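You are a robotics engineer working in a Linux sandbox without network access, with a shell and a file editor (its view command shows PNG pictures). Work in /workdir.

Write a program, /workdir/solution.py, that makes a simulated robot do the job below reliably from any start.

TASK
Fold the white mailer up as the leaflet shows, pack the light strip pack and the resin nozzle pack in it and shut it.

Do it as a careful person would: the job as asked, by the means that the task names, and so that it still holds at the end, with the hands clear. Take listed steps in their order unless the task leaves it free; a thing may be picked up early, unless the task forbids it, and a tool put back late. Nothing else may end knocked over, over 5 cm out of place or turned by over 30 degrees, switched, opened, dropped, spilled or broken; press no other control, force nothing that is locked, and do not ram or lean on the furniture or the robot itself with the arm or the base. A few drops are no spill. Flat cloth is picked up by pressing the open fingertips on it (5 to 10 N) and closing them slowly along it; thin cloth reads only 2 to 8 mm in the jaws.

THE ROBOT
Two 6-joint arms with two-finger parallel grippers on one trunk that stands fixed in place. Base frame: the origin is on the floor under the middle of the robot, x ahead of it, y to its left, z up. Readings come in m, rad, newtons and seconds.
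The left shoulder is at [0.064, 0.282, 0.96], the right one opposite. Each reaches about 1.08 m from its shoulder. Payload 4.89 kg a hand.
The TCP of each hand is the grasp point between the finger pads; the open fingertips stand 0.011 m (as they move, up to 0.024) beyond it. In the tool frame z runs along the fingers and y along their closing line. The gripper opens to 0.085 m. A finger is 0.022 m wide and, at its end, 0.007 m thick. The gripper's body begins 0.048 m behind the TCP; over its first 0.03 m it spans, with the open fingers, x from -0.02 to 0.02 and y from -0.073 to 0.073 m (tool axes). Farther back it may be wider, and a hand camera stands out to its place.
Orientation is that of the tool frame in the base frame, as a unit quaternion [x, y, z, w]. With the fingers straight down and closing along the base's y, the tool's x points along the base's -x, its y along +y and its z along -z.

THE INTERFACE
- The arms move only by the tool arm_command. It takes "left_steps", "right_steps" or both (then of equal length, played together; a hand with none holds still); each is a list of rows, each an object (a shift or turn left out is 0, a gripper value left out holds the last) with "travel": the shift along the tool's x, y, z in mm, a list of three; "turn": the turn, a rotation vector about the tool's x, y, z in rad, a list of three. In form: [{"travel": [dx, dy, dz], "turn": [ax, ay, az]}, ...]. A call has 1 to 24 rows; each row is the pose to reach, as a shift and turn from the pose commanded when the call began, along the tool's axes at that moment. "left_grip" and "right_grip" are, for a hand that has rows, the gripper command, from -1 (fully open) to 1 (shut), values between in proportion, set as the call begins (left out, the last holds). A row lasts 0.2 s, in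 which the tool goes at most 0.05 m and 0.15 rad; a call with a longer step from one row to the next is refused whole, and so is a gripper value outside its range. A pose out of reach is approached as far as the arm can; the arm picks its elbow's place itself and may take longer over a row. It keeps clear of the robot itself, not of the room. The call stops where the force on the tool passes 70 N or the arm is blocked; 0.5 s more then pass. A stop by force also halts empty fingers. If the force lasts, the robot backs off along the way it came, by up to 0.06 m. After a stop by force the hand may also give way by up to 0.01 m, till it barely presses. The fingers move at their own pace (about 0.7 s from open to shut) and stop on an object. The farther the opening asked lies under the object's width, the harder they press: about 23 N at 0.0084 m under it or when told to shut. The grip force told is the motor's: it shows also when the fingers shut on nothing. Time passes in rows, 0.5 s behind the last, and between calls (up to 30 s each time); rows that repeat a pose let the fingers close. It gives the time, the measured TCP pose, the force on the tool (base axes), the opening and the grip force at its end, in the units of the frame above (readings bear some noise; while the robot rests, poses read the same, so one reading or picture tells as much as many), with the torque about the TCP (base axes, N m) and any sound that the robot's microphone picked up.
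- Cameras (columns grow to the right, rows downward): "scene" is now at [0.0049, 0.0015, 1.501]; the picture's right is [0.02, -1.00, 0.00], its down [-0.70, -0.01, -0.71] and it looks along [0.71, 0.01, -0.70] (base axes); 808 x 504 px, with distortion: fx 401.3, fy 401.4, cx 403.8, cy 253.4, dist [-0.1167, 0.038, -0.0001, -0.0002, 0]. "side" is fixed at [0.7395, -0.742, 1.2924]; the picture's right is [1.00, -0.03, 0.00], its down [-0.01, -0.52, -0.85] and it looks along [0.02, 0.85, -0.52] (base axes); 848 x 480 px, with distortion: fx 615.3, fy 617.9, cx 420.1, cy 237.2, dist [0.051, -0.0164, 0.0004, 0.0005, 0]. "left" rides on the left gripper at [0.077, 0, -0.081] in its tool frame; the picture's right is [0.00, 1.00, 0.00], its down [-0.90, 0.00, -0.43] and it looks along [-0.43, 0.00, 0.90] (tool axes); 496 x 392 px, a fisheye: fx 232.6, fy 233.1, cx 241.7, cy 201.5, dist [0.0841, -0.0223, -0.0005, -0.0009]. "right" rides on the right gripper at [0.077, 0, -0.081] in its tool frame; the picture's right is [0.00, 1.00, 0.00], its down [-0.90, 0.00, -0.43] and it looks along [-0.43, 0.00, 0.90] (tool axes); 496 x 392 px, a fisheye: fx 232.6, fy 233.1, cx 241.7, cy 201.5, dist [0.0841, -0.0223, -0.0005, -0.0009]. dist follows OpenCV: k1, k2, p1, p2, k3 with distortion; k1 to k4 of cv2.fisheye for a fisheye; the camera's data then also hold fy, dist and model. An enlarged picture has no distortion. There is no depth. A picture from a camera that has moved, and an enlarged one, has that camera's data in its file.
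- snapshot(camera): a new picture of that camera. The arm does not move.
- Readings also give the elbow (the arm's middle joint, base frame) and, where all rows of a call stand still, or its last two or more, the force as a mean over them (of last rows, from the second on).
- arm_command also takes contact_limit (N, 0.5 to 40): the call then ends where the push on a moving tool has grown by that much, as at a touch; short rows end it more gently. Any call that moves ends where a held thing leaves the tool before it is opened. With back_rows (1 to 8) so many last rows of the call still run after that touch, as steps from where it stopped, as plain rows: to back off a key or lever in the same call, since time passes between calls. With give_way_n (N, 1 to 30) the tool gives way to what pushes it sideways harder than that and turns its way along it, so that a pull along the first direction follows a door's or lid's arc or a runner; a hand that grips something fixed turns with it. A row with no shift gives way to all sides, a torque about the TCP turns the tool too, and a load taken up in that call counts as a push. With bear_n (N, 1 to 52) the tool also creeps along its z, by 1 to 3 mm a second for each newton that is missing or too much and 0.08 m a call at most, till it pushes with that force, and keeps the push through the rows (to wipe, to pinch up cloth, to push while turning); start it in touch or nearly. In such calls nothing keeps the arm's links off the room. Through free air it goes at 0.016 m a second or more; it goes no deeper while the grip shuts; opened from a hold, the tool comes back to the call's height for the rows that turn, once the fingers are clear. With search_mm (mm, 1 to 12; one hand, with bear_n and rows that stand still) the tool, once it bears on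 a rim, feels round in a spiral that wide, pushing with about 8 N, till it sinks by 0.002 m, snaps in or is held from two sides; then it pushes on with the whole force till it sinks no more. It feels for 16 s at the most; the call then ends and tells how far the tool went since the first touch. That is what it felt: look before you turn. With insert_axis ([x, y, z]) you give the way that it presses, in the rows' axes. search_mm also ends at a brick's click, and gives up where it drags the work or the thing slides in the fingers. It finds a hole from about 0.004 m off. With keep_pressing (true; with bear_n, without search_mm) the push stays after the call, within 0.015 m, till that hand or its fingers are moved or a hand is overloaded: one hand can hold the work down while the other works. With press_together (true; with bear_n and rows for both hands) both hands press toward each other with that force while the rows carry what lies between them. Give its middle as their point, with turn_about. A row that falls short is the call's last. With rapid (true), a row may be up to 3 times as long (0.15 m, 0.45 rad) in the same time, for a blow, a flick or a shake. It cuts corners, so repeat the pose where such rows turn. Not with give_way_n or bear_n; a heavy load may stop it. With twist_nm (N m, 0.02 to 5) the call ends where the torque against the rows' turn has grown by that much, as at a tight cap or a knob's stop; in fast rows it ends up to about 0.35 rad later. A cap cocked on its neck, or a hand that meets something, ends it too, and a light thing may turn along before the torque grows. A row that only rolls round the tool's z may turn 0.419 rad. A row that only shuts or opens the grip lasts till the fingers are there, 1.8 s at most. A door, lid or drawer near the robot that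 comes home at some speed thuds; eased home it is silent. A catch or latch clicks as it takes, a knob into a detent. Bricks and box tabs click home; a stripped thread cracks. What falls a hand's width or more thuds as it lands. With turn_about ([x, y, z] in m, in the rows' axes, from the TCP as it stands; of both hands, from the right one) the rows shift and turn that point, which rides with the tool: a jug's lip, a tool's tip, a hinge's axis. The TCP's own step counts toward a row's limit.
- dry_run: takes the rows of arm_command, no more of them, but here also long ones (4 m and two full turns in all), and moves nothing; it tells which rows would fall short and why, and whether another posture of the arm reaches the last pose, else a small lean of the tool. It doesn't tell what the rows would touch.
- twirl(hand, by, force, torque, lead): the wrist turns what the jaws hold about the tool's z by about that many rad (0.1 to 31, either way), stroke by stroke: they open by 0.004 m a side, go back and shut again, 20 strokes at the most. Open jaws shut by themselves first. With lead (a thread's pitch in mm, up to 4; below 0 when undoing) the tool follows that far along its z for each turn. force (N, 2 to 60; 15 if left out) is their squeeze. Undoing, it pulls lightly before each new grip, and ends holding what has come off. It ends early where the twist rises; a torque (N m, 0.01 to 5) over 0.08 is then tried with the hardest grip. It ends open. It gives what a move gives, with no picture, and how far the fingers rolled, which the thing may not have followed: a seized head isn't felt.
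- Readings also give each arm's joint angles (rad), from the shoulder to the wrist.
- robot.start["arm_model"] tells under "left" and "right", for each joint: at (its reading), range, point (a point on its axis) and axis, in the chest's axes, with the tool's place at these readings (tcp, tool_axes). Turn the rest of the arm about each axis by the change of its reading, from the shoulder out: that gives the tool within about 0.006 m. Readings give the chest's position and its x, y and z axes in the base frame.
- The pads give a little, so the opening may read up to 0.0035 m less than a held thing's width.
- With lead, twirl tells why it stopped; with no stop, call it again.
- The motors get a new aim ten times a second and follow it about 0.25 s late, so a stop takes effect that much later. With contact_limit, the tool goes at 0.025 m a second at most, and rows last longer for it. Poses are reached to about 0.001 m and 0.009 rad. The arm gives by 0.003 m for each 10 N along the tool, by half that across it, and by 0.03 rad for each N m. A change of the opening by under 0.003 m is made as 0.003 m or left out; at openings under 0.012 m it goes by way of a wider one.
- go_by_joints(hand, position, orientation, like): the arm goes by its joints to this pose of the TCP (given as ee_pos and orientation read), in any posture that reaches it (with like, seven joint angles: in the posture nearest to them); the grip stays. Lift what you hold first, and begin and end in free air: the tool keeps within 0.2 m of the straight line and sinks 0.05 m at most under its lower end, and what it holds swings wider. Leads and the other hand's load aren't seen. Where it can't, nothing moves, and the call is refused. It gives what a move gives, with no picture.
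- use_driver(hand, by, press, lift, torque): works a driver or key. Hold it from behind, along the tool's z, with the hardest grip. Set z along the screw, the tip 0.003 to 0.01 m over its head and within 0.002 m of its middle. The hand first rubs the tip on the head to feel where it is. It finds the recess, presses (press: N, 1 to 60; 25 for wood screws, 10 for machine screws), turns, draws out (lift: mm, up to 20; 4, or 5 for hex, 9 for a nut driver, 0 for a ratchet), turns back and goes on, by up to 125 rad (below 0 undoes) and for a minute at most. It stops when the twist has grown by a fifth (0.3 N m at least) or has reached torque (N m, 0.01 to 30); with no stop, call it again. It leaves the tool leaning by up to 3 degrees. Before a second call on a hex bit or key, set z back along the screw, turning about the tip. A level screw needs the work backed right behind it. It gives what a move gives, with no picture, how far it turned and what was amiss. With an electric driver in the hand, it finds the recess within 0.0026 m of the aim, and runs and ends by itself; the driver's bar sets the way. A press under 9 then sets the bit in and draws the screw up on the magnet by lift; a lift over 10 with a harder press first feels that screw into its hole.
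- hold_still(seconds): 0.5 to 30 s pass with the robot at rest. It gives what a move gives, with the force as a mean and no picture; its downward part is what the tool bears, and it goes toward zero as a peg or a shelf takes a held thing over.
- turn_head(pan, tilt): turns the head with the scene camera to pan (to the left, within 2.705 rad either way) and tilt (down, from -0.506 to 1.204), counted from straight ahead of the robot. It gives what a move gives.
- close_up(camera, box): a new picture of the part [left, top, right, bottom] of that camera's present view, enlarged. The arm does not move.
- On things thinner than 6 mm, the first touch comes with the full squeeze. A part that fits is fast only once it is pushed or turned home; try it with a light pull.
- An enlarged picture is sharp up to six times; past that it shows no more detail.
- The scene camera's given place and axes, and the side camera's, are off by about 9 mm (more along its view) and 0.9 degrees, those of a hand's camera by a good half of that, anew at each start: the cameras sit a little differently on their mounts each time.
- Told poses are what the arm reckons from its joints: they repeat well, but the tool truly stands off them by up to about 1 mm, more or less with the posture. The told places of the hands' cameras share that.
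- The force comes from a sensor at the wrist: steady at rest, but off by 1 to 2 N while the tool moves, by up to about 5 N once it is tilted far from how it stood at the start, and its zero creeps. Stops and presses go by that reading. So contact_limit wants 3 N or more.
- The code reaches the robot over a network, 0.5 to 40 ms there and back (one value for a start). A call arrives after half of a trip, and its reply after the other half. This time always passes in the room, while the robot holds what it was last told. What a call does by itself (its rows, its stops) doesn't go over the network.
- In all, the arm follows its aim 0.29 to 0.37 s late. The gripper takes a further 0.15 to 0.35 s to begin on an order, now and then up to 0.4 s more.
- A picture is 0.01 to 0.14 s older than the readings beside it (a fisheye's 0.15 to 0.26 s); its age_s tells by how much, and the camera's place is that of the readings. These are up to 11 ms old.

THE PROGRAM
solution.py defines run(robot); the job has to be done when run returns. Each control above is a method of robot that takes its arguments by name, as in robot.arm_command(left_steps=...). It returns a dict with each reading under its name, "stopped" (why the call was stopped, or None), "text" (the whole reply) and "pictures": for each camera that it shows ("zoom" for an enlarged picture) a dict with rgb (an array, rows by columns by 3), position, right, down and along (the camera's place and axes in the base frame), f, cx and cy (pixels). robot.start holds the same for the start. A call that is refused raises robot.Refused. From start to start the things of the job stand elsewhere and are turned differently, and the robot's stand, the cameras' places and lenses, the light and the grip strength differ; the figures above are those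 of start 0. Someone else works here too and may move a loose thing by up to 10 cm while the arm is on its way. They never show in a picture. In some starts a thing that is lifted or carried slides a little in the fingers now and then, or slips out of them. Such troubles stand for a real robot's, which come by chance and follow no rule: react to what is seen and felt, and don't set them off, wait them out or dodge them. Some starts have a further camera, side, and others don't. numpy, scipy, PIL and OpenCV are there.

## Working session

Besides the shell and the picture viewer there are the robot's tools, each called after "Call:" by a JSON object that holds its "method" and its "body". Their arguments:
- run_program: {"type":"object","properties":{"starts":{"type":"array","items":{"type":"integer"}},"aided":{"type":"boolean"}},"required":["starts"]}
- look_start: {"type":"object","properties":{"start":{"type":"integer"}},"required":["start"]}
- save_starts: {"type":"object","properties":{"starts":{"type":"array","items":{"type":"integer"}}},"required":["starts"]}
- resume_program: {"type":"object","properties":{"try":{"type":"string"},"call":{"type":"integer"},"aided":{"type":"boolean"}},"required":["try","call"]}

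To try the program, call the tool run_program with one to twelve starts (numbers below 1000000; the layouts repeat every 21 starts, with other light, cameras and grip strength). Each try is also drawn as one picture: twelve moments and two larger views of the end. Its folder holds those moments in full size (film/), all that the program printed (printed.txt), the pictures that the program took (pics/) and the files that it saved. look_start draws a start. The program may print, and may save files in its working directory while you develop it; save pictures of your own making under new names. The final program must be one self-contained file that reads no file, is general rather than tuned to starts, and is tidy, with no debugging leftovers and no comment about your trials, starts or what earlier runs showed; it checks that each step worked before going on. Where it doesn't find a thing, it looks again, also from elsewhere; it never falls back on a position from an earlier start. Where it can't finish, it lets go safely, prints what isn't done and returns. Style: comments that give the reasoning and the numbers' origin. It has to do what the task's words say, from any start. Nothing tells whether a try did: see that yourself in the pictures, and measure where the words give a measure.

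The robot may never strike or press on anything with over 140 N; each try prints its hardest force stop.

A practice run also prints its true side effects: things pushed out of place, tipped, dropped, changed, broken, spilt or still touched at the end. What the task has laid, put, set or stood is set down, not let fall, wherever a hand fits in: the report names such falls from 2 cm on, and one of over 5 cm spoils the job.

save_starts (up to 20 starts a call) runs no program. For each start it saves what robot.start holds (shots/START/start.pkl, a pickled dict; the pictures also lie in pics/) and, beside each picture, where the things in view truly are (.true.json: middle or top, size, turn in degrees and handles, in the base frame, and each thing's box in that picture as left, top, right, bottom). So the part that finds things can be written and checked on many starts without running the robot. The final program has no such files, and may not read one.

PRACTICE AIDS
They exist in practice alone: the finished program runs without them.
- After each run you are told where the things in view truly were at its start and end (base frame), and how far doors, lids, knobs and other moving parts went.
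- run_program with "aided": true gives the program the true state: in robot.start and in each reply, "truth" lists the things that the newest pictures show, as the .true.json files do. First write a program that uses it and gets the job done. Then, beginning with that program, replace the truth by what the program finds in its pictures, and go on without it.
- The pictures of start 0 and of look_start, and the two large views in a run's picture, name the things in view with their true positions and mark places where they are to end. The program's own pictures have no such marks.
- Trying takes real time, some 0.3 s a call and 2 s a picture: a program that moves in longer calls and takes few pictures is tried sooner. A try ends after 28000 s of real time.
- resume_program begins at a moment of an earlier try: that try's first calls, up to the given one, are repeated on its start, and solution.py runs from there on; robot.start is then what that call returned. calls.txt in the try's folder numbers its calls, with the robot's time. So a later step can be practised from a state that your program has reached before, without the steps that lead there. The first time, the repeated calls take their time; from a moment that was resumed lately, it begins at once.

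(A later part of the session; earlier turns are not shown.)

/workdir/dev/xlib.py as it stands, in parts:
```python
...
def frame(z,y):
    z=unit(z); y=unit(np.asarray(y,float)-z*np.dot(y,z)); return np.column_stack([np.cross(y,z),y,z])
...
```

```bash
cd /workdir; cat src/b_vision.py
```

```text
# ------------------------------------------------------------------------------------------------
# The mailer's shape: measured on enlarged pictures of the flat blank, scaled by its known size.
# u runs to the right, v from the base's middle toward the lid; creases lie in the card's mid-plane.

def panel_table():
    """Each panel's parent, a point on its crease, the crease's axis and its outline when flat."""
    def both_halves(half):
        return half + [(-u, v) for u, v in reversed(half)]

    panels = {
        "base": (None, 54 * V, -U, both_halves([(88.2, -54), (88.2, 54)])),
        "front": ("base", -54 * V, -U, both_halves([(84.8, -113.2), (84.8, -54)])),
        "back": ("base", 54 * V, U, both_halves([(84.8, 54), (84.8, 113.2)])),
        "lid": ("back", 113.2 * V, U, both_halves([(77.1, 113.2), (77.1, 217.5)])),
        "tuck": ("lid", 217.5 * V, U, both_halves([(72.2, 217.5), (72.2, 250), (66.3, 264.4), (52, 270.3)])),
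    }
    ear = [(84.8, 57.2), (130.3, 57.3), (134.2, 61.3), (134.2, 94.7), (109.3, 109), (84.8, 111.6)]
    wing = [(77.1, 114.5), (88.7, 118), (100.6, 125.8), (114.5, 141.6), (126.5, 160), (126.5, 193.2), (77.1, 210.3)]
    for side, hand in HAND.items():
        for name, parent, outline in (
                ("front ear", "front", [(u, -v) for u, v in ear]), ("back ear", "back", ear), ("wing", "lid", wing),
                ("wall", "base", [(88.2, -54), (93, -55.4), (147.1, -55.4), (147.1, 55.4), (93, 55.4), (88.2, 54)]),
                ("top", f"{hand} wall", [(147.1, -51.5), (154.1, -51.5), (154.1, 51.5), (147.1, 51.5)]),
                ("inner", f"{hand} top", [(154.1, -51.5), (210.1, -48.2), (210.1, 48.2), (154.1, 51.5)])):
            panels[f"{hand} {name}"] = (parent, side * outline[0][0] * U, -side * V,
                                        [(side * u, v) for u, v in outline])
    return panels


def sides_of(outline):
    """Start, end and outward normal of each side of a convex outline."""
    start = np.array(outline, float)
    end = np.roll(start, -1, axis=0)
    normal = (end - start) @ [[0, -1], [1, 0]]
    normal *= (np.sign(((start - start.mean(0)) * normal).sum(1)) / np.linalg.norm(normal, axis=1))[:, None]
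    return start, end, normal


PANELS = panel_table()
SIDES = [sides_of(panel[3]) for panel in PANELS.values()]


def within(index, points):
    start, _, normal = SIDES[index]
    return (points[:, :2] @ normal.T < (start * normal).sum(1)).all(1)


def edge_table():
    """Points 4 mm apart along all outlines: panel, place, outward normal and whether the card is cut there."""
    outlines = [(index, 1, sides) for index, sides in enumerate(SIDES)]
    for u in (-81.2, 81.2):
        for v in (-28, 28):
            slot = [(u - 2.25, v - 11.3), (u + 2.25, v - 11.3), (u + 2.25, v + 11.3), (u - 2.25, v + 11.3)]
            outlines.append((0, -1, sides_of(slot)))
    rows = []
    for index, sense, sides in outlines:
        for start, end, normal in zip(*sides):
            count = max(1, int(np.linalg.norm(end - start) / 4))
            rows += [(index, sense, *(start + (end - start) * (k + 0.5) / count), 0, *(sense * normal), 0)
                     for k in range(count)]
    rows = np.array(rows)
    point, outward, slot = rows[:, 2:5], rows[:, 5:8], rows[:, 1] < 0
    crease = np.any([within(index, point + outward) for index in range(len(SIDES))], axis=0)
    return rows[:, 0].astype(int), point, outward, slot | ~crease, slot


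EDGE_PANEL, EDGE_POINT, EDGE_OUTWARD, EDGE_CUT, EDGE_SLOT = edge_table()


def carried_by(crease):
    """Which edge points move when this crease is folded."""
    names = [crease]
    for name, panel in PANELS.items():
        if panel[0] in names:
            names.append(name)
    return np.isin(EDGE_PANEL, [list(PANELS).index(name) for name in names])


class Mailer:
    """The mailer as it stands: the frame of its base, and the degrees by which each crease is folded."""

    def __init__(self, frame, angles):
        placed = {None: (frame.axes, frame.point(Z * CARD / 2))}
        for name, (parent, pivot, axis, _) in PANELS.items():
            axes, origin = placed[parent]
            fold = turn(axis, angles.get(name, 0))
            placed[name] = axes @ fold, origin + axes @ (pivot - fold @ pivot)
        self.axes, self.origins = (np.array([placed[name][k] for name in PANELS]) for k in (0, 1))

    def outlines(self):
        return [origin + sides[0] @ axes[:, :2].T for origin, axes, sides in zip(self.origins, self.axes, SIDES)]

    def edge_points(self, face):
        """The edge points on the inner (face = 1) or outer (-1) face of the card."""
        flat = EDGE_POINT + np.outer(face, Z) * CARD / 2
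        return self.origins[EDGE_PANEL] + np.einsum("nij,nj->ni", self.axes[EDGE_PANEL], flat)

    def first_hit(self, eye, points):
        """How far the sight line through each point runs till it meets card, as a share of the way there."""
        nearest = np.full(len(points), np.inf)
        for index, (origin, axes) in enumerate(zip(self.origins, self.axes)):
            start, way = (eye - origin) @ axes, (points - eye) @ axes
            share = -start[2] / (way[:, 2] + 1e-9)
            # A point that lies buried in this panel is hidden as well.
            share[(np.abs(start[2] + way[:, 2]) < 1) & within(index, start + way)] = 0.998
            nearest = np.where(within(index, start + share[:, None] * way), np.minimum(nearest, share), nearest)
        return nearest

    def edges(self, camera):
        """Where the picture has to step from white card to something darker, and in which direction.

        That is so against the background, and also against other card where the brown cut shows.
        """
        normal = self.axes[EDGE_PANEL, :, 2]
        outward = np.einsum("nij,nj->ni", self.axes[EDGE_PANEL], EDGE_OUTWARD)
        sight = camera.position - self.edge_points(0 * EDGE_PANEL)
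        sight /= np.linalg.norm(sight, axis=1)[:, None]
        face = np.sign((normal * sight).sum(1))
        points = self.edge_points(face)
        cut_shows = EDGE_CUT & ((outward * sight).sum(1) > 0.3)
        along = np.cross(normal, outward)
        across = np.cross(along, sight)
        across *= np.sign((across * (outward - normal * (face * cut_shows)[:, None])).sum(1))[:, None]
        end_on = np.linalg.norm(across, axis=1) < 0.3
        in_view = self.first_hit(camera.position, points) > 0.999
        against_room = np.isinf(self.first_hit(camera.position, points + 3 * across))
        pixels = camera.project(points)
        tangent = camera.project(points + along) - pixels
        step = tangent @ [[0, -1], [1, 0]] / np.linalg.norm(tangent, axis=1)[:, None]
        step *= np.sign(((camera.project(points + across) - pixels) * step).sum(1))[:, None]
        shown = in_view & ~end_on & (cut_shows | against_room | EDGE_SLOT) & camera.shows(pixels)
        return shown, face, pixels, step


# ------------------------------------------------------------------------------------------------
# Seeing

class Camera:
    """A picture and its camera. `error` corrects the mount: three turns (degrees), three shifts (mm)."""

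    def __init__(self, picture, error):
        self.picture = picture
        axes = np.column_stack([picture["right"], picture["down"], picture["along"]])
        self.position = 1000 * np.array(picture["position"]) + axes @ error[3:]
        self.axes = axes @ Rotation.from_rotvec(np.radians(error[:3])).as_matrix()

    def project(self, points):
        x, y, z = np.moveaxis((points - self.position) @ self.axes, -1, 0)
        picture, k = self.picture, self.picture.get("dist", np.zeros(4))
        radius = np.hypot(x, y) + 1e-9
        if picture.get("model") == "fisheye":
            angle = np.arctan2(radius, z)
            scale = angle * np.polyval([k[3], k[2], k[1], k[0], 1], angle ** 2) / radius
        else:
            z = np.maximum(z, 1)
            scale = np.polyval([k[1], k[0], 1], (radius / z) ** 2) / z
        return np.stack([picture["cx"] + picture["f"] * x * scale,
                         picture["cy"] + picture.get("fy", picture["f"]) * y * scale], axis=-1)

    def shows(self, pixels):
        inside = ((pixels > 5) & (pixels < np.array(self.picture["rgb"].shape[1::-1]) - 6)).all(-1)
        if "hands" in self.picture:
            inside &= sample(self.picture["hands"], np.atleast_3d(pixels.T).T).reshape(inside.shape) == 0
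        return inside

    def whiteness(self, pixels):
        """The weakest colour channel: high on white card, low on the table and on all that is coloured."""
        if "white" not in self.picture:
            self.picture["white"] = cv2.GaussianBlur(self.picture["rgb"].min(2).astype("f4"), (0, 0), 0.6)
        return sample(self.picture["white"], pixels)

    def drop_to(self, height, points):
        """Where the sight lines through these points meet a level plane."""
        way = points - self.position
        return self.position + way * ((height - self.position[2]) / way[..., 2:])


def sample(image, pixels):
    return cv2.remap(image, pixels.astype("f4"), None, cv2.INTER_LINEAR, borderMode=cv2.BORDER_REPLICATE)


def plan_grid(low, high, height, cell):
    x, y = np.meshgrid(np.arange(low[0], high[0], cell), np.arange(low[1], high[1], cell), indexing="ij")
    return np.stack([x, y, np.full(x.shape, height)], axis=-1)


def find_steps(camera, pixels, step, reach):
    """The offset (pixels) of the best step from bright to dark across each edge, and its strength (0 to 1)."""
    offsets = np.arange(-reach - 1.5, reach + 1.6, 0.5)
    line = pixels[:, None] + offsets[:, None] * step[:, None]
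    # Averaging along the edge evens out the flutes that show in the cut.
    profile = sum(camera.whiteness(line + k * step[:, None, ::-1] * [1, -1]) for k in (-1.5, 0, 1.5)) / 3
    fall = profile[:, :-4] - profile[:, 4:]
    offsets = offsets[2:-2]
    best = 1 + (fall * (1 - 0.4 * (offsets / offsets[-1]) ** 2))[:, 1:-1].argmax(1)
    before, peak, after = (fall[np.arange(len(fall)), best + k] for k in (-1, 0, 1))
    offset = offsets[best] + np.clip(0.25 * (after - before) / np.maximum(2 * peak - before - after, 1e-3), -0.5, 0.5)
    white = np.percentile(camera.picture["white"], 97)
    return offset, np.clip(peak / (0.12 * white) - 0.5, 0, 1)


def agreement(camera, mailer, part=True, reach=2):
    """How many of the expected edges are in the picture, and how many were expected."""
    shown, _, pixels, step = mailer.edges(camera)
    shown &= part
    return (find_steps(camera, pixels[shown], step[shown], reach)[1].sum(), shown.sum()) if shown.any() else (0, 0)


def fit(scenes, start, spread, reaches):
    """Adjusts parameters till the edges fit. `scenes` turns them into (camera, mailer) pairs.

    `spread` is how far each may be off at the outset; the search narrows through `reaches` (pixels).
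    """
    start, spread = np.array(start, float), np.array(spread, float)
    shift = np.zeros(len(start))
    for reach in reaches:
        slopes, misses, strengths = [], [], []
        nudged = [scenes(start + spread * (shift + 0.01 * row)) for row in np.eye(len(start))]
        for k, (camera, mailer) in enumerate(scenes(start + spread * shift)):
            shown, face, pixels, step = mailer.edges(camera)
            if shown.any():
                offset, strength = find_steps(camera, pixels[shown], step[shown], reach)
                moved = np.array([pairs[k][0].project(pairs[k][1].edge_points(face)) for pairs in nudged]) - pixels
                slopes.append((moved * step).sum(-1).T[shown] / 0.01)
                misses.append(offset)
                strengths.append(strength)
        if not slopes:
            break
        slope, miss, strength = map(np.concatenate, (slopes, misses, strengths))
        change = np.zeros(len(start))
        for scale in np.geomspace(reach, max(0.6, reach / 6), 6):
            # Fingers and shadows make false edges: what does not agree with the rest loses its weight.
            weighted = slope.T * strength / (1 + ((miss - slope @ change) / scale) ** 2) ** 2 / scale ** 2
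            change = np.linalg.solve(weighted @ slope + np.eye(len(start)), weighted @ miss - shift)
        shift += change
    return start + spread * shift


def search_mailer(camera, near, angles, radius, yaws, cell=3):
    """Tries the mailer's silhouette at all places within `radius` of a frame, at each yaw."""
    half = 150
    corner = near.origin[:2] - radius - half * cell
    grid = plan_grid(corner, 2 * near.origin[:2] - corner, near.origin[2], cell)
    plan = camera.whiteness(camera.project(grid))
    best = -np.inf, near
    for yaw in yaws:
        shape = np.zeros((2 * half, 2 * half), "u1")
        for outline in Mailer(Frame(near.origin, yaw), angles).outlines():
            cells = (camera.drop_to(near.origin[2], outline) - near.origin)[:, 1::-1] / cell + half
            cv2.fillConvexPoly(shape, np.round(cells).astype("i4"), 1)
        outside = cv2.dilate(shape, np.ones((13, 13), "u1")) - shape
        inside = shape - cv2.erode(shape, np.ones((13, 13), "u1"))
        contrast = cv2.matchTemplate(plan, (inside / inside.sum() - outside / outside.sum()).astype("f4"), cv2.TM_CCORR)
        if contrast.max() > best[0]:
            row, column = np.unravel_index(contrast.argmax(), contrast.shape)
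            best = contrast.max(), Frame(grid[row + half, column + half], yaw)
    return best[1]


def first_fit(picture, near, error):
    """Fits the flat blank's place together with the head camera's mount, which alone scales it by up to 3 %.

    Returns the share of the edges that fit, the place and the mount's error.
    """
    def scene(x):
        return Camera(picture, x[3:]), Mailer(Frame([*x[:2], near.origin[2]], x[2]), {})

    x = fit(lambda x: [scene(x)], [*near.origin[:2], near.yaw, *error], [25, 25, 4] + [0.9] * 3 + [12] * 3,
            (24, 20, 14, 8, 5, 3, 2))
    found, expected = agreement(*scene(x))
    return found / max(expected, 60), Frame([*x[:2], near.origin[2]], x[2]), x[3:]


def table_grey(camera, blank):
    """The table's colour in this camera, taken 15 mm outside the flat blank's edges."""
    points = blank.edge_points(0 * EDGE_PANEL) + 15 * EDGE_OUTWARD @ blank.axes[0].T
    pixels = camera.project(points)
    bare = np.isinf(blank.first_hit(camera.position, points)) & camera.shows(pixels)
    return np.median(sample(camera.picture["rgb"], pixels[None, bare])[0], axis=0) + 1.0


class Table:
    """The room to work in (base mm): the table's front and right edges, the mat's edge and the leaflet's foot."""

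    def __init__(self, camera, near):
        blank = Mailer(near, {})
        covered = np.zeros(camera.picture["rgb"].shape[:2], "u1")
        for outline in blank.outlines():
            cv2.fillConvexPoly(covered, np.round(camera.project(outline)).astype("i4"), 1)
        covered = cv2.dilate(covered, np.ones((9, 9), "u1"))
        grid = plan_grid(near.origin[:2] - [330, 750], near.origin[:2] + 450, near.origin[2], 1.5)
        x, y, pixels = grid[:, 0, 0], grid[0, :, 1], camera.project(grid)
        seen = camera.shows(pixels) & (sample(covered, pixels) == 0)
        colours = cv2.GaussianBlur(sample(camera.picture["rgb"], pixels).astype("f4") + 1, (5, 1), 0)
        red, green, blue = np.moveaxis(np.log(colours / table_grey(camera, blank)), 2, 0)

        purple = (seen & (blue - green > 0.25) & (red > green)).sum(0) > 60
        self.left = y[purple].min() if purple.any() else y[-1]
        band = (y < self.left - 15) & (y > self.left - 500)

        # The top is lighter than the table's front face: coming toward the robot, that is the first long step.
        plain = seen & (np.abs(blue - red) < 0.3)
        light = (red + green + blue) / 3
        step = np.clip(light[4:] - light[:-4], 0, 0.4) * (plain[4:] & plain[:-4])
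        votes = step[:, band].mean(1) * (x[2:-2] < near.origin[0] + 60)
        if votes.max() < 0.04:
            raise Trouble("the table's front edge is not in view")
        last = np.flatnonzero(votes > 0.6 * votes.max())[-1]
        self.front = x[max(last - 5, 0) + votes[max(last - 5, 0):last + 1].argmax() + 2]

        # To the right of the blank, the table ends at the first change of tint that runs along all of it.
        tint = (blue - red)[np.abs(x - self.front - 180) < 160]
        votes = np.abs(np.median(tint[:, 8:] - tint[:, :-8], axis=0)) * (y[4:-4] < near.origin[1] - 260)
        self.right = y[np.flatnonzero(votes >= min(0.07, votes.max()))[-1] + 2]

        white = (seen & (light > 0.45))[:, band].mean(1) > 0.22
        self.back = x[white & (x > self.front + 300)].min(initial=x[-1])
        self.corners = np.array([(a, b, near.origin[2]) for a in (self.front, self.back) for b in (self.left, self.right)])

    def carries(self, point):
        return self.front < point[0] < self.back + 30 and self.right - 20 < point[1] < self.left + 60


# The packs are cartons of 84 x 48 x 17 mm.
PACK = np.array([(u, v, z) for u in (-24, 24) for v in (-42, 42) for z in (0, 17)], float)
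PACKS = ("light strip pack", "resin nozzle pack")
# The range of hue (degrees) and the least saturation: blue print, orange print and yellow cloth.
COLOURS = {"light strip pack": (200, 232, 0.28), "resin nozzle pack": (10, 34, 0.36), "duster": (38, 62, 0.4)}


def coloured(camera, name, grey):
    """Which pixels have this thing's colour, once the light's cast is taken out with the table's grey."""
    balanced = cv2.GaussianBlur(camera.picture["rgb"] * (grey.mean() / grey), (0, 0), 0.7).astype("f4")
    hue, saturation, value = cv2.split(cv2.cvtColor(balanced, cv2.COLOR_RGB2HSV))
    low, high, least = COLOURS[name]
    return ((hue > low) & (hue < high) & (saturation > least) & (value > 0.3 * grey.mean())).astype("u1")


def find_packs(camera, name, grey, height):
    """Frames (v along the pack) that fit patches of the pack's colour, each with its misfit in mm."""
    mm_per_pixel = 0.9 * (height - camera.position[2]) / camera.axes[2, 2] / camera.picture["f"]
    # The white label splits the colour in two; 22 mm of closing joins the halves.
    join = np.ones((int(22 / mm_per_pixel) | 1,) * 2, "u1")
    colour = cv2.morphologyEx(coloured(camera, name, grey), cv2.MORPH_OPEN, np.ones((3, 3), "u1"))
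    count, labels = cv2.connectedComponents(cv2.morphologyEx(colour, cv2.MORPH_CLOSE, join))
    directions = np.column_stack(cos_sin(np.arange(0, 360, 7.5)))
    found = []
    for label in range(1, count):
        pixels = np.argwhere(labels == label)[:, ::-1]
        if not 1200 < len(pixels) * mm_per_pixel ** 2 < 9000:
            continue
        extent = (pixels @ directions.T).max(0) + 0.5

        def misfit(place):
            corners = camera.project(Frame([*place[:2], height], place[2]).point(PACK))
            return ((corners @ directions.T).max(0) - extent) * mm_per_pixel

        sight = camera.axes @ np.r_[(pixels.mean(0) - [camera.picture["cx"], camera.picture["cy"]]), camera.picture["f"]]
        middle = camera.drop_to(height + 8, camera.position + sight)
        best = min((least_squares(misfit, [*middle[:2], yaw], loss="soft_l1") for yaw in (0, 45, 90, 135)),
                   key=lambda result: result.cost)
        found.append((np.sqrt(np.mean(best.fun ** 2)), Frame([*best.x[:2], height], best.x[2])))
    return sorted(found, key=lambda pair: pair[0])


class Eyes:
    """Takes the pictures, and keeps what is known of how the two cameras in use sit on their mounts."""

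    def __init__(self, hands):
        self.hands = hands
        self.errors = {"scene": np.zeros(6), "right": np.zeros(6)}
        self.greys = {}
        self.wide = None

    def shot(self, name):
        picture = self.hands.robot.snapshot(camera=name)["pictures"][name]
        if name == "scene":
            self.wide = picture
        return Camera(picture, self.errors[name])

    def zoom(self, points):
        """An enlarged scene picture of these points, with the parts marked that the hands hide."""
        pixels = Camera(self.wide, self.errors["scene"]).project(points)
        size = np.array(self.wide["rgb"].shape[1::-1])
        # 14 pixels of margin are 35 mm on the table; enlarging past six times shows nothing more.
        half = size / 2 * np.clip(((np.ptp(pixels, axis=0) + 28) / size).max(), 1 / 6, 1)
        middle = np.clip((pixels.min(0) + pixels.max(0)) / 2, half, size - half)
        box = [int(edge) for edge in np.r_[middle - half, middle + half]]
        picture = self.hands.robot.close_up(camera="scene", box=box)["pictures"]["zoom"]
        camera = Camera(picture, self.errors["scene"])
        picture["hands"] = np.zeros(picture["rgb"].shape[:2], "u1")
        for side in HAND:
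            point, axes = self.hands.pose(side)
            span = self.hands.opening(side) / 2 + 13
            # Fingers, linkage, body and hand camera are taken as blocks, the arm as a chain of balls.
            for x, y, z in (((-12, 12), span, (24, -20)), ((-22, 22), 70, (-20, -100)),
                            ((-55, 42), 42, (-90, -190)), ((60, 100), 16, (-80, -118))):
                corners = [(a, b, c) for a in x for b in (-y, y) for c in z]
                hull = cv2.convexHull(camera.project(point + corners @ axes.T).clip(-3000, 3000).astype("i4"))
                cv2.fillConvexPoly(picture["hands"], hull, 255)
            for centre in self.hands.arm(side):
                depth = (centre - camera.position) @ camera.axes[:, 2]
                if depth > 150:
                    cv2.circle(picture["hands"], camera.project(centre).astype(int).tolist(),
                               int(60 / depth * picture["f"]), 255, -1)
        return camera


def track(camera, box, folds, creases):
    """Fits the mailer's place and folds, beginning with the last ones. `creases` may have moved far.

    Returns the share of the expected edges that the picture bears out, the place and the folds.
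    """
    def refine(box, folds, names, spread, reaches):
        def state(x):
            return Frame([*x[:2], box.origin[2]], x[2]), {**folds, **dict(zip(names, x[3:]))}

        start = [*box.origin[:2], box.yaw, *(folds[name] for name in names)]
        return state(fit(lambda x: [(camera, Mailer(*state(x)))], start, spread + [1.5] * len(names), reaches))

    box, folds = refine(box, folds, [], [6, 6, 3], (16, 12, 8, 4))
    for crease in creases:
        def score(angle):
            found, expected = agreement(camera, Mailer(box, {**folds, crease: angle}), carried_by(crease), 3)
            # Without clear evidence, as behind a hand, the crease stays where it was expected.
            return found - 0.4 * expected - np.interp(abs(angle - folds[crease]), (0, 10, 25, 170), (0, 0.3, 5, 8))

        folds = {**folds, crease: max(np.arange(-40, 131, 2.0), key=score)}
    box, folds = refine(box, folds, list(folds), [2, 2, 1], (8, 6, 4, 3, 2))
    found, expected = agreement(camera, Mailer(box, folds))
    return found / max(expected, 60), box, folds
```

View /workdir/runs/060_start20/pics/000_scene.png

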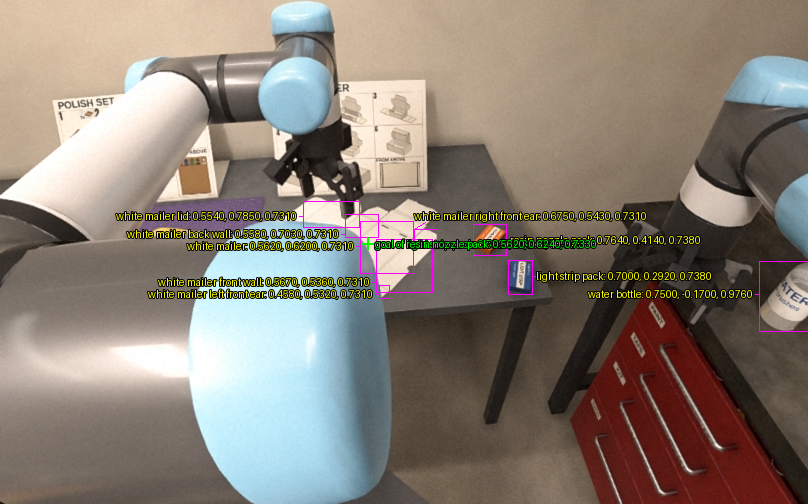

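View /workdir/runs/060_start20/pics/000_side.png

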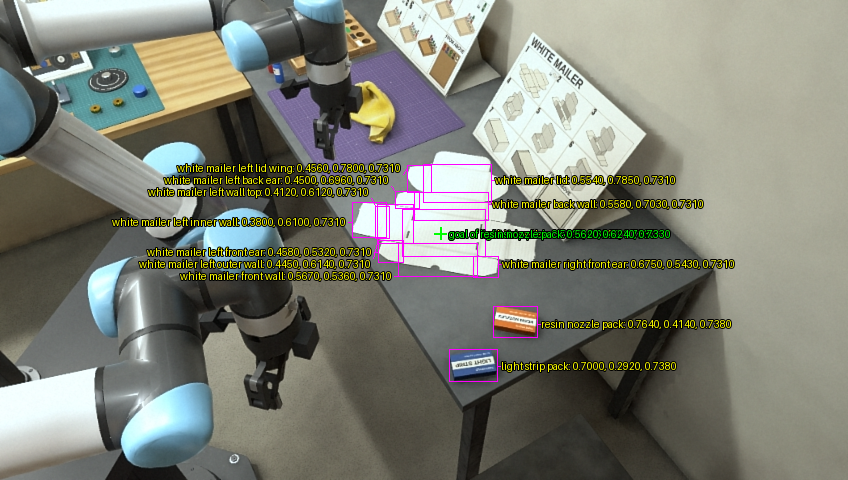

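View /workdir/runs/059_start20/film.png

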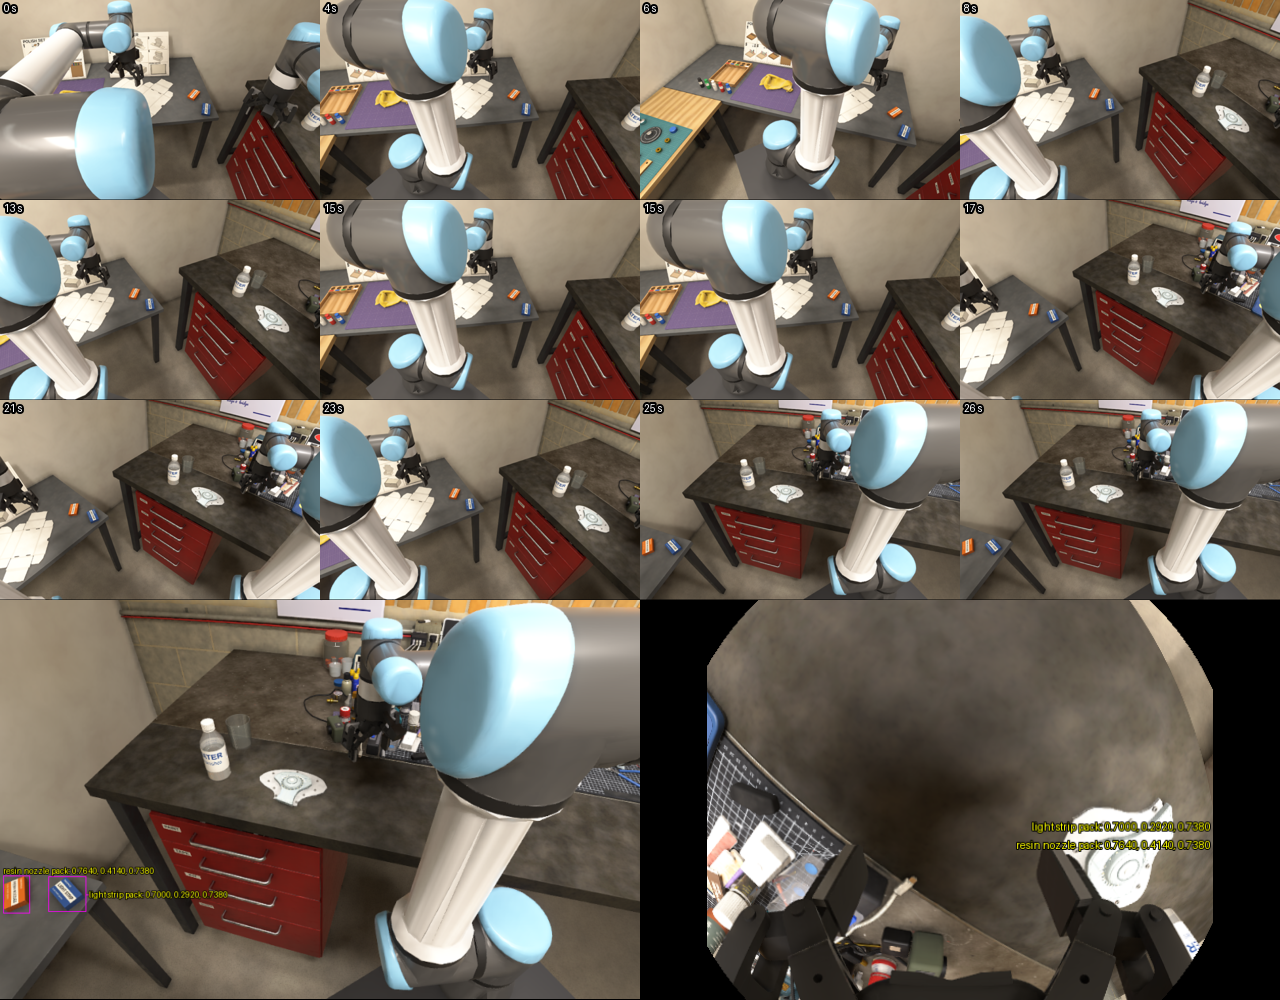

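```bash
cd /workdir
cat dev/lg.sh; for s in 4 19; do echo == $s; grep -n -B14 -A8 TROUBLE runs/059_start$s/full.log | cut -c1-220; done
```

```text
#!/bin/bash
# short log: drops uneventful looks
for r in "$@"; do echo "##### $r"; python3 - "$r" <<'PY'
import sys,re
for l in open(f'/workdir/runs/{sys.argv[1]}/full.log'):
    l=l.rstrip()
    if l.startswith('  felt'): continue
    m=re.match(r'  look #\d+ ([\d.]+) moved \[ *(-?\d+) +(-?\d+)\] (-?[\d.]+) \| box \[ *(-?\d+) +(-?\d+) +(-?\d+)\] (-?\d+) t(\d+) (.*)\| ?(.*)',l)
    if m:
        g=m.groups()
        if float(g[0])>=0.8 and max(abs(int(g[i])) for i in (1,2,4,5))<3 and abs(float(g[3]))<1 and abs(int(g[7]))<2 and not g[9].strip(): continue
    print(re.sub(r' +',' ',l).replace('| box','|')[:200])
PY
done
== 4
42-  look #157 0.87 moved [0 0] 0.1 | box [ 0 -1  4] 0 t0  | Rfe:88/83 Rbe:94/87 Lfe:-3/-10
43-  look #160 0.88 moved [0 0] 0.0 | box [-1 -1  4] 0 t0  | Rfe:89/83 Rbe:94/87 Lfe:-3/-10
44-  felt 730.1 w52
45-  look #164 0.88 moved [0 0] 0.0 | box [-1 -1  4] 0 t0  | Rfe:89/83 Rbe:94/87 Lfe:-3/-10
46-  look #165 0.88 moved [0 0] 0.0 | box [-1 -1  4] 0 t0  | front:81/nan back:81/nan Rfe:89/83 Rbe:94/87 Lfe:-4/-10
47-  look #174 0.91 moved [0 0] -0.0 | box [-1 -1  4] 0 t0 Lbe=86 | Rfe:88/83 Rbe:94/87 Lfe:-4/-10 Lbe:86/86
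48-  look #183 0.92 moved [0 0] -0.1 | box [-1 -1  4] 0 t0 Lfe=86 | Rfe:89/83 Rbe:94/87 Lfe:86/86
49-== fold and lock the left wall #186 t=400 real 568 
50-  look #187 0.93 moved [0 0] -0.0 | box [-1 -1  4] 0 t0  | Rfe:89/83 Rbe:94/87
51-  look #189 0.94 moved [0 0] -0.0 | box [-1 -1  4] 0 t0 front=81 back=80 | Rfe:89/83 Rbe:94/87
52-  felt 731.4 w25
53-  look #193 0.92 moved [0 0] -0.0 | box [-1 -1  3] 0 t0  | Rfe:89/83 Rbe:94/87
54-  side up: #200 t=425 [ 93 -16  87] F [2 2 0] w0 box [0 5 3] -4 t0 Lin=5 Ltop=7 Lfe=92 Lout=91 Lbe=92
55-  look #203 0.96 moved [0 5] -3.4 | box [0 0 3] -0 t0 Lin=1 Ltop=1 Lfe=86 | Rfe:89/83 Rbe:94/87 Lout:48/nan
56:TROUBLE a hand was stopped (stopped in row 2 (left hand): the force on the tool passed its limit at 70 N (the readings are from after the stop); the commanded pose is now the measured one) ['side_wall:1279', 'roll_sid
57-  trouble: #207 t=434 [46 -4  7] F [0 0 4] w24 box [ 0 -1  3] -0 t0 Lout=48 Lbe=86
58-== fold and lock the left wall #212 t=448 real 636 
59-  look #213 0.92 moved [ 1 -1] -0.1 | box [ 0 -1  3] -0 t0  | 
60-  look #215 0.91 moved [0 0] -0.0 | box [ 0 -1  3] -0 t0  | Rbe:93/87
61-  look #222 0.93 moved [0 1] -0.1 | box [ 0 -1  3] 0 t0  | 
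62-  look #224 0.95 moved [0 0] -0.0 | box [ 0 -1  3] 0 t0  | Rfe:89/83 Rbe:94/87
63-  felt 731.5 w25
64-  look #228 0.94 moved [0 0] 0.0 | box [-1 -1  3] 0 t0  | Rfe:89/83 Rbe:94/87
== 19
5-  look #22 0.97 moved [0 0] -0.0 | box [ 1 -1  2] -0 t0  | 
6-  felt 732.3 w86
7-  look #26 0.93 moved [0 0] -0.0 | box [ 1 -1  2] -0 t0  | 
8-  look #33 0.99 moved [10 -2] -1.3 | box [ 0 -1  3] 0 t0  | 
9-  look #45 0.99 moved [0 0] 0.0 | box [ 0 -1  3] 0 t0  | 
10-  calibrated [609.3 -60.2 731.4 268.7] [0.3, 0.2, -0.29, 0.95, -5.82, -10.89, 0.72, 0.41, -0.23, -6.39, -2.17, 22.75] ['0.96', '0.91', '0.97', '0.99']  box [0 0 1] 0 t0 
11-== fold the front and back walls #45 t=65 real 85 {'left': 188, 'front': 589, 'right': -493, 'back': 1056}
12-  look #46 0.99 moved [0 0] 0.0 | box [0 0 1] 0 t0  | 
13-  look #48 0.99 moved [0 0] 0.0 | box [0 0 1] 0 t0  | 
14-  felt 731.6 w24
15-  look #52 0.99 moved [0 0] -0.0 | box [0 0 1] 0 t0  | 
16-  base up: #57 t=90 [ 34   3 140] F [ 0 -2 -1] w0 box [ 1 38 52] 0 t72 back=72 front=6
17-  felt 729.2 w64
18-  look #67 0.98 moved [0 0] 0.4 | box [0 0 0] -0 t0 back=31 front=1 | back:31/31
19:TROUBLE a hand was stopped (stopped in row 7 (right hand): the force on the tool passed its limit at 70 N (the readings are from after the stop); the commanded pose is now the measured one) ['end_walls:1149', 'fold:11
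20-  trouble: #74 t=126 [32 27  1] F [ 0 -1  5] w60 box [0 4 0] -1 t0 front=135 Lfe=-4 Rfe=-4
21-== fold the front and back walls #79 t=139 real 177 {'left': 188, 'front': 589, 'right': -493, 'back': 1056}
22-  look #80 0.98 moved [-1  6] -2.3 | box [ 0 -1  0] 0 t0 Rfe=-1 | front:75/nan
23-  look #82 0.99 moved [0 0] 0.0 | box [ 0 -1  0] 0 t0 front=75 Lfe=-1 | 
24-  look #89 0.98 moved [0 0] 0.0 | box [0 0 0] -0 t0  | 
25-  felt 729.4 w64
26-  look #94 0.97 moved [0 0] 0.0 | box [0 0 0] -0 t0  | back:28/30
27-  over 147.2 146.1: #100 t=186 [ 30 -28  28] F [ 3 -8  5] w0 box [0 1 0] -0 t0 front=142 Lfe=-14 Rfe=-14
```

```bash
cd /workdir && cat dev/aid.py; cat dev/geo.py | head -80
```

```text
# ================================ development hooks ================================
import pickle, time
np.set_printoptions(precision=1, suppress=True, linewidth=200)
RESUME = []
QUIET = False
SHORT = {'front wall': 'front', 'back wall': 'back', 'lid': 'lid', 'tuck flap': 'tuck'}
for s_ in ('right ', 'left '):
    for a_, b_ in (('front ear', 'front ear'), ('back ear', 'back ear'), ('lid wing', 'wing'), ('outer wall', 'wall'), ('wall top', 'top'), ('inner wall', 'inner')):
        SHORT[s_ + a_] = s_ + b_
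def ab(n): return n if ' ' not in n else n[0].upper() + {'front ear': 'fe', 'back ear': 'be', 'wing': 'wing', 'wall': 'out', 'top': 'top', 'inner': 'in'}[n.split(' ', 1)[1]]
def t_angles(T): return {SHORT[t['name'][13:]]: t['now'] for t in T if 'now' in t and t['name'][13:] in SHORT}
def t_thing(T, name='white mailer'):
    for t in T:
        if t['name'] == name: return t
ARM_MODEL = {'left': {'at': [-0.03421, 0.32201, 0.0, 1.42384, 1.74411, 1.56765, -0.03264], 'range': [[-2.96706, 2.96706], [-1.65806, 1.95477], [0.0, 0.0], [0.03491, 2.86234], [-1.15192, 4.76475], [-2.96706, 2.96706], [-3.05433, 3.05433]], 'point': [[0.06, 0.42, 0.0], [0.0647, 0.2821, 0.0], [0.0647, 0.2821, 0.0], [0.1947, 0.4176, 0.4031], [0.5805, 0.4308, 0.3348], [0.5848, 0.3038, 0.3348], [0.6846, 0.3069, 0.2346]], 'axis': [[0.0, 0.0, -1.0], [-0.0341, 0.9994, 0.0], [0.0, 0.0, 0.0], [-0.0341, 0.9994, 0.0], [0.0341, -0.9994, 0.0], [0.9994, 0.0341, -0.0019], [0.0018, 0.0032, 1.0]], 'slides': [False, False, False, False, False, False, False], 'tcp': [0.6843, 0.3065, 0.0926], 'tool_axes': [[-1.0, -0.0015, 0.0018], [-0.0015, 1.0, -0.0032], [-0.0018, -0.0032, -1.0]]}, 'right': {'at': [-0.12095, 0.29339, 0.0, 1.65667, 1.94883, 1.57149, -0.1206], 'range': [[-2.96706, 2.96706], [-1.65806, 1.95477], [0.0, 0.0], [0.03491, 2.86234], [-1.15192, 4.76475], [-2.96706, 2.96706], [-3.05433, 3.05433]], 'point': [[0.06, -0.42, 0.0], [0.0766, -0.283, 0.0], [0.0766, -0.283, 0.0], [0.1828, -0.4279, 0.4068], [0.5443, -0.4718, 0.2617], [0.5597, -0.3457, 0.2617], [0.6588, -0.3579, 0.1616]], 'axis': [[0.0, 0.0, 1.0], [0.1206, 0.9927, 0.0], [0.0, 0.0, 0.0], [0.1206, 0.9927, 0.0], [-0.1206, -0.9927, 0.0], [-0.9927, 0.1206, 0.0012], [-0.0013, -0.0006, -1.0]], 'slides': [False, False, False, False, False, False, False], 'tcp': [0.6586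, -0.3579, 0.0195], 'tool_axes': [[-1.0, 0.0004, 0.0013], [0.0004, 1.0, -0.0006], [-0.0013, -0.0006, -1.0]]}}
class Proxy:
    def __init__(s, r): s.r = r; s.start = {'arm_model': ARM_MODEL, **r.start}; s.Refused = r.Refused; s.n = 0; s.T = r.start.get('truth', []); s.t0 = time.time()
    def __getattr__(s, k):
        f = getattr(s.r, k)
        def g(**a):
            s.n += 1; r = f(**a)
            if k in ('snapshot', 'close_up'): s.T = r.get('truth', [])
            return r
        return g
def note(*a):
    with open('full.log', 'a') as f: print(*a, file=f)
def keep(kind, **d):
    with open('data.pkl', 'ab') as f: pickle.dump((kind, d), f)
def slim(p):
    p = {k: v for k, v in p.items() if k != 'white'}
    p['rgb'] = cv2.imencode('.png', p['rgb'])[1]
    if 'hands' in p: p['hands'] = cv2.imencode('.png', p['hands'])[1]
    return p
def truth_text(self, box):
    T = self.hands.robot.T; m = t_thing(T); A = t_angles(T)
    d = '' if m is None else ' box %s %.0f t%s' % (box.local(np.array(m['centre']) * 1000).round().astype(int), wrap(m['yaw'] - box.yaw), m['tilt'])
    old = getattr(self, 'old', {}); ch = {k: v for k, v in A.items() if abs(v - old.get(k, 0)) >= 1.5}
    self.old = {**old, **ch}
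    return d + ' ' + ' '.join(f'{ab(k)}={v:.0f}' for k, v in ch.items())
def _log(self, tag, side=RIGHT):
    H = self.hands; p, R = self.box.local_pose(H.pose(side), side); w = H.opening(side)
    F = self.box.axes.T @ H.force(side) * [side, 1, 1]
    if not QUIET: self.eyes.zoom(self.box.point([(-200, -110, 0), (200, 110, 220)]))
    note(f"  {tag}: #{H.robot.n} t={H.reply['time_s']:.0f}", (p + R @ [0, 0, tip_depth(w)]).round().astype(int), 'F', F.round().astype(int), 'w%.0f' % w + ('' if QUIET else truth_text(self, self.box)))
def _seen(self, camera, creases, box, folds, share):
    T = self.hands.robot.T; A = t_angles(T)
    keep('look', n=self.hands.robot.n, pic=slim(camera.picture), error=self.eyes.errors['scene'], box=(self.box.origin, self.box.yaw), folds=dict(self.folds), creases=creases, truth=T)
    err = ' '.join(f'{ab(k)}:{folds[k]:.0f}/{A.get(k, np.nan):.0f}' for k in folds if k in creases or abs(folds[k] - A.get(k, folds[k])) > 5)
    note(f'  look #{self.hands.robot.n} {share:.2f} moved', self.box.local(box.origin)[:2].round().astype(int), '%.1f' % (box.yaw - self.box.yaw), '|' + truth_text(self, box), '|', err)
def _calibrated(self, pictures, first, x, scenes):
    keep('cal', pics=[slim(p) for p in pictures], first=slim(first.picture), x=x, truth=self.hands.robot.T)
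    note('  calibrated', x[:4], np.round(x[4:], 2).tolist(), ['%.2f' % (a / max(b, 1)) for a, b in (agreement(*p) for p in scenes(x))], truth_text(self, Frame(x[:3], x[3])))
def _pack_seen(self, camera, name, height, found):
    t = t_thing(self.hands.robot.T, name); H = self.hands
    keep('pack', n=H.robot.n, pic=slim(camera.picture), error=self.eyes.errors['right'], name=name, height=height, grey=self.eyes.greys['right'], truth=t, pose=H.pose(RIGHT))
    s = '' if t is None else 'true %s %.0f t%s' % (self.box.local(np.array(t['centre']) * 1000).round(), wrap(t['yaw'] - self.box.yaw - 90, 180), t['tilt'])
    note(f'  {name} #{H.robot.n}', s, ['%.1f %s %.0f' % (m, self.box.local(f.origin)[:2], wrap(f.yaw - self.box.yaw, 180)) for m, f in found[:2]])
def _begins(self, name):
    H = self.hands; e = self.eyes
    st = dict(name=name, time=H.reply['time_s'], n=H.robot.n, box=(self.box.origin, self.box.yaw), folds=self.folds, unsure=self.unsure, table=self.table and vars(self.table), errors=e.errors, greys=e.greys,
              wide=e.wide and {**{k: v for k, v in e.wide.items() if k != 'white'}, 'rgb': e.wide['rgb'].shape}, aim=H.aim, clicks=(H.clicks, self.clicks_before), old=getattr(self, 'old', {}))
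    pickle.dump(st, open('state_%d.pkl' % H.robot.n, 'wb'))
    note(f"== {name} #{H.robot.n} t={H.reply['time_s']:.0f} real {time.time() - H.robot.t0:.0f}", st['table'] and {k: round(v) for k, v in st['table'].items() if k != 'corners'} if 'front and' in name else '')
def _resumed(self, steps):
    if not RESUME: return steps
    st = min(map(pickle.loads, RESUME), key=lambda st: sum(np.linalg.norm(st['aim'][s][0] - self.hands.pose(s)[0]) for s in HAND) + abs(st.get('time', self.hands.reply['time_s']) - self.hands.reply['time_s']))
    self.hands.robot.n = st['n']; self.box = Frame(*st['box']); self.folds = st['folds']; self.unsure = st.get('unsure', set()); self.old = st['old']
    self.hands.clicks, self.clicks_before = st.get('clicks', (0, {}))
    if st['table']: self.table = Table.__new__(Table); vars(self.table).update(st['table'])
    e = self.eyes; e.errors = st['errors']; e.greys = st['greys']; e.wide = st['wide'] and {**st['wide'], 'rgb': np.zeros(st['wide']['rgb'], 'u1')}; self.hands.aim = st['aim']
    return steps[[n for n, _ in steps].index(st['name']):]
def _troubled(self):
    import traceback, sys
    note('TROUBLE', sys.exc_info()[1], [f'{f.name}:{f.lineno}' for f in traceback.extract_tb(sys.exc_info()[2])][1:])
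    if self.eyes.wide: self.log('trouble')
    self.count = getattr(self, 'count', 0) + 1
    if self.count > MAX_TROUBLES: raise SystemExit
MAX_TROUBLES = 1
def setup(robot):
    p = Proxy(robot); job = Job(p); job.resumed(job.steps()); H = job.hands
    H.aim = {s: H.pose(s) for s in HAND}
    return p, job, H
def true_box(job):
    job.eyes.zoom(job.box.point([(-200, -110, 0), (200, 110, 220)])); m = t_thing(job.hands.robot.T)
    job.box = Frame([m['centre'][0]*1000, m['centre'][1]*1000, 730], m['yaw'])
def fine(job, tag, side):
    H = job.hands; p, R = job.box.local_pose(H.pose(side), side); w = H.opening(side)
    F = job.box.axes.T @ H.force(side) * [side, 1, 1]
    job.eyes.zoom(job.box.point([(-200, -110, 0), (200, 110, 220)])); A = t_angles(H.robot.T)
    o, t, i = (A.get(f'{HAND[side]} {n}', np.nan) for n in ('wall', 'top', 'inner'))
    tab = np.array([88.2, 1.4]) + 58.9 * np.array(cos_sin(o)) + 7 * np.array(cos_sin(o + t)) + 59.2 * np.array(cos_sin(o + t + i))
    note(f"  {tag}: #{H.robot.n}", (p + R @ [0, 0, tip_depth(w)]).round(1), 'F', F.round().astype(int), 'w%.1f g%.1f' % (w, H.read(side, 'grip_force')), 'out %.1f top %.1f in %.1f' % (o, t, i), 'tab', tab.round(1),
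         'fe %.0f be %.0f front %.1f back %.1f' % tuple(A.get(k, np.nan) for k in (f'{HAND[side]} front ear', f'{HAND[side]} back ear', 'front', 'back')))
Bench.fine = fine
Bench.log = _log; Bench.seen = _seen; Bench.calibrated = _calibrated; Bench.pack_seen = _pack_seen; Bench.begins = _begins; Bench.resumed = _resumed; Bench.troubled = _troubled
Bench.touched = lambda self, p, w: note('  felt %.1f w%.0f' % ((p[0] + p[1] @ [0, 0, tip_depth(w)])[2] - CARD, w))
_call = Hands.call
def _logged_call(self, rows, openings, options):
    why = _call(self, rows, openings, options)
    heard = re.findall('heard:.*', self.reply['text'])
    if heard: note('    #%d' % self.robot.n, heard)
    with open('calls.log', 'a') as f:
        extra = [l for l in self.reply['text'].split('\n') if not re.match(r'(left_|right_|time_s|chest|head|truth|(left|right) joints allow)', l)]
        f.write('#%d t=%.1f %s n=%d %s %s e=%s F=%s | %s\n' % (self.robot.n, self.reply['time_s'], list(rows), len(next(iter(rows.values()))), openings, {k: v for k, v in options.items() if k != 'insert_axis'},
                [(self.pose(s)[0] - self.aim[s][0]).round(1).tolist() for s in rows], [self.force(s).round().tolist() for s in HAND], ' '.join(extra)[:400]))
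    return why
Hands.call = _logged_call
_run = run
def run(robot):
    p = Proxy(robot)
    try: _run(p)
    except SystemExit: pass
    note('END #%d real %.0f' % (p.n, time.time() - p.t0))
import numpy as np, cv2, pickle
from scipy.spatial.transform import Rotation as Rot
from scipy.spatial import ConvexHull, cKDTree
def _r(ax,a): return Rot.from_rotvec(np.asarray(ax,float)*a).as_matrix()
def mx(P): return [(-u,v) for u,v in P]
def my(P): return [(u,-v) for u,v in P]
def sym(P): return P+mx(P)[::-1]
EAR=[(84.8,57.2),(130.3,57.3),(134.2,61.3),(134.2,94.7),(109.3,109),(84.8,111.6)]
WING=[(77.1,114.5),(88.7,118),(100.6,125.8),(114.5,141.6),(126.5,160),(126.5,193.2),(77.1,210.3)]
OUT=[(88.2,-54),(93,-55.4),(147.1,-55.4),(147.1,55.4),(93,55.4),(88.2,54)]
TOP=[(147.1,-51.5),(154.1,-51.5),(154.1,51.5),(147.1,51.5)]
INN=[(154.1,-51.5),(210.1,-48.2),(210.1,48.2),(154.1,51.5)]
PAN={'base':(None,None,None,[(-88.2,-54),(88.2,-54),(88.2,54),(-88.2,54)]),
 'front':('base',(0,-54),(-1,0),sym([(84.8,-54),(84.8,-113.2)])),
 'back':('base',(0,54),(1,0),sym([(84.8,54),(84.8,113.2)])),
 'lid':('back',(0,113.2),(1,0),sym([(77.1,113.2),(77.1,217.5)])),
 'tuck':('lid',(0,217.5),(1,0),sym([(72.2,217.5),(72.2,250),(66.3,264.4),(52,270.3)]))}
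for s,n in ((1,'R'),(-1,'L')):
    f=(lambda P:P) if s>0 else mx
    PAN[n+'fe']=('front',(s*84.8,0),(0,-s),f(my(EAR))); PAN[n+'be']=('back',(s*84.8,0),(0,-s),f(EAR))
    PAN[n+'wing']=('lid',(s*77.1,0),(0,-s),f(WING)); PAN[n+'out']=('base',(s*88.2,0),(0,-s),f(OUT))
    PAN[n+'top']=(n+'out',(s*147.1,0),(0,-s),f(TOP)); PAN[n+'in']=(n+'top',(s*154.1,0),(0,-s),f(INN))
def frames(A):
    T={'base':(np.eye(3),np.array([0,0,1.4]))}
    for n,(par,p,ax,_) in PAN.items():
        if par is None: continue
        R,t=T[par]; Q=_r((*ax,0),np.radians(A.get(n,0))); p=np.array([*p,0.])
        T[n]=(R@Q,t+R@(p-Q@p))
    return T
def poly_sdf(P,Q):
    P=np.asarray(P,float); a=P; b=np.roll(P,-1,0); e=b-a
    w=Q[:,None,:]-a; t=np.clip((w*e).sum(-1)/(e*e).sum(-1),0,1)
    d=np.linalg.norm(w-t[...,None]*e,axis=-1).min(1)
    cr=e[:,0]*w[...,1]-e[:,1]*w[...,0]
    return np.where((cr>=0).all(1)|(cr<=0).all(1),-d,d)
def panel_dist(n,T,X):
    R,t=T[n]; L=(X-t)@R; a=poly_sdf(PAN[n][3],L[:,:2]); b=np.abs(L[:,2])-1.4
    return np.hypot(np.maximum(a,0),np.maximum(b,0))+np.minimum(np.maximum(a,b),0)
def boxv(x,y,z): return np.array([(a,b,c) for a in x for b in y for c in z],float)
def prism(yz,hx): return np.array([(s*hx,y,z) for y,z in yz for s in (-1,1)],float)
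def bar(a,b,r,hx): return prism([(p[0]+r*np.cos(t),p[1]+r*np.sin(t)) for p in (a,b) for t in np.arange(8)*np.pi/4],hx)
def tipz(w): return -77.5+np.sqrt(57.5**2-(w/2-5.6)**2)+44.3
def grip_parts(w):
    G={}; tz=tipz(w); h=w/2
    ang=np.arcsin((37-0)/57.5)-np.arcsin((h-5.6)/57.5)
    kn=np.array([30.6,-83.5])+31.8*np.array([np.cos(ang-0.13),np.sin(ang-0.13)])
    for s,n in ((1,'+'),(-1,'-')):
        m=np.array([1,s,1.])
        G['pad'+n]=boxv((-11,11),(h,h+6.5),(tz-37.5,tz))*m
        G['backing'+n]=prism([(h+6,tz-6),(h+10,tz-6),(h+12.5,tz-10),(h+12.5,tz-38),(h+6,tz-38)],7.5)*m
        G['follower'+n]=bar((h+7.6,tz-44.3),(h+25.6,tz-50.8),6,14)*m
        G['link'+n]=bar((13.2,-77.5),(h+7.6,tz-44.3),6,17.5)*m
        G['coupler'+n]=bar(kn,(h+25.6,tz-50.8),6,15)*m
        G['driver'+n]=bar((30.6,-83.5),kn,7,6)*m
    G['palm']=prism([(-22,-48.5),(22,-48.5),(41,-78),(37,-100),(-37,-100),(-41,-78)],19.5)
    cyl=lambda r,z0,z1:np.array([(r*np.cos(t),r*np.sin(t),z) for t in np.arange(16)*np.pi/8 for z in (z0,z1)])
    G['body']=cyl(38,-98,-190)
    G['box']=boxv((-54,-31),(-14,14),(-120,-81))
    G['cam']=np.array([(x,y,z) for x,z in ((63,-92),(86,-82),(97,-105),(74,-116)) for y in (-13,13)],float)
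    G['stalk']=np.array([(x,y,z) for x,z in ((36,-126),(36,-116),(72,-110),(70,-100)) for y in (-5,5)],float)
    return G
def surf(Vs,d):
    H=ConvexHull(Vs); out=[]
    for tri in H.simplices:
        a,b,c=Vs[tri]; n=int(max(np.linalg.norm(b-a),np.linalg.norm(c-a),np.linalg.norm(c-b))/d)+1
        out+=[a+(b-a)*i/n+(c-a)*j/n for i in range(n+1) for j in range(n+1-i)]
    out=np.array(out); _,i=np.unique(np.round(out/(d*0.6)),axis=0,return_index=True)
    return np.vstack([out[i],Vs])
_c={}
def grip_cloud(w):
    w=int(round(w))
    if w not in _c:
        G=grip_parts(w); P=[surf(v,2.5 if k[:3] in('pad','bac') else 4 if k!='body' else 8) for k,v in G.items()]
        _c[w]=(np.vstack(P),np.concatenate([[k]*len(p) for k,p in zip(G,P)]))
    return _c[w]
def clear(p,R,w,A,lim=8,skip=()):
    """p: TCP in mailer frame mm. returns list of (dist,panel,part,point)"""
    C,N=grip_cloud(w); X=p+C@R.T; T=frames(A); out=[]
    for n in PAN:
        if n in skip: continue
```

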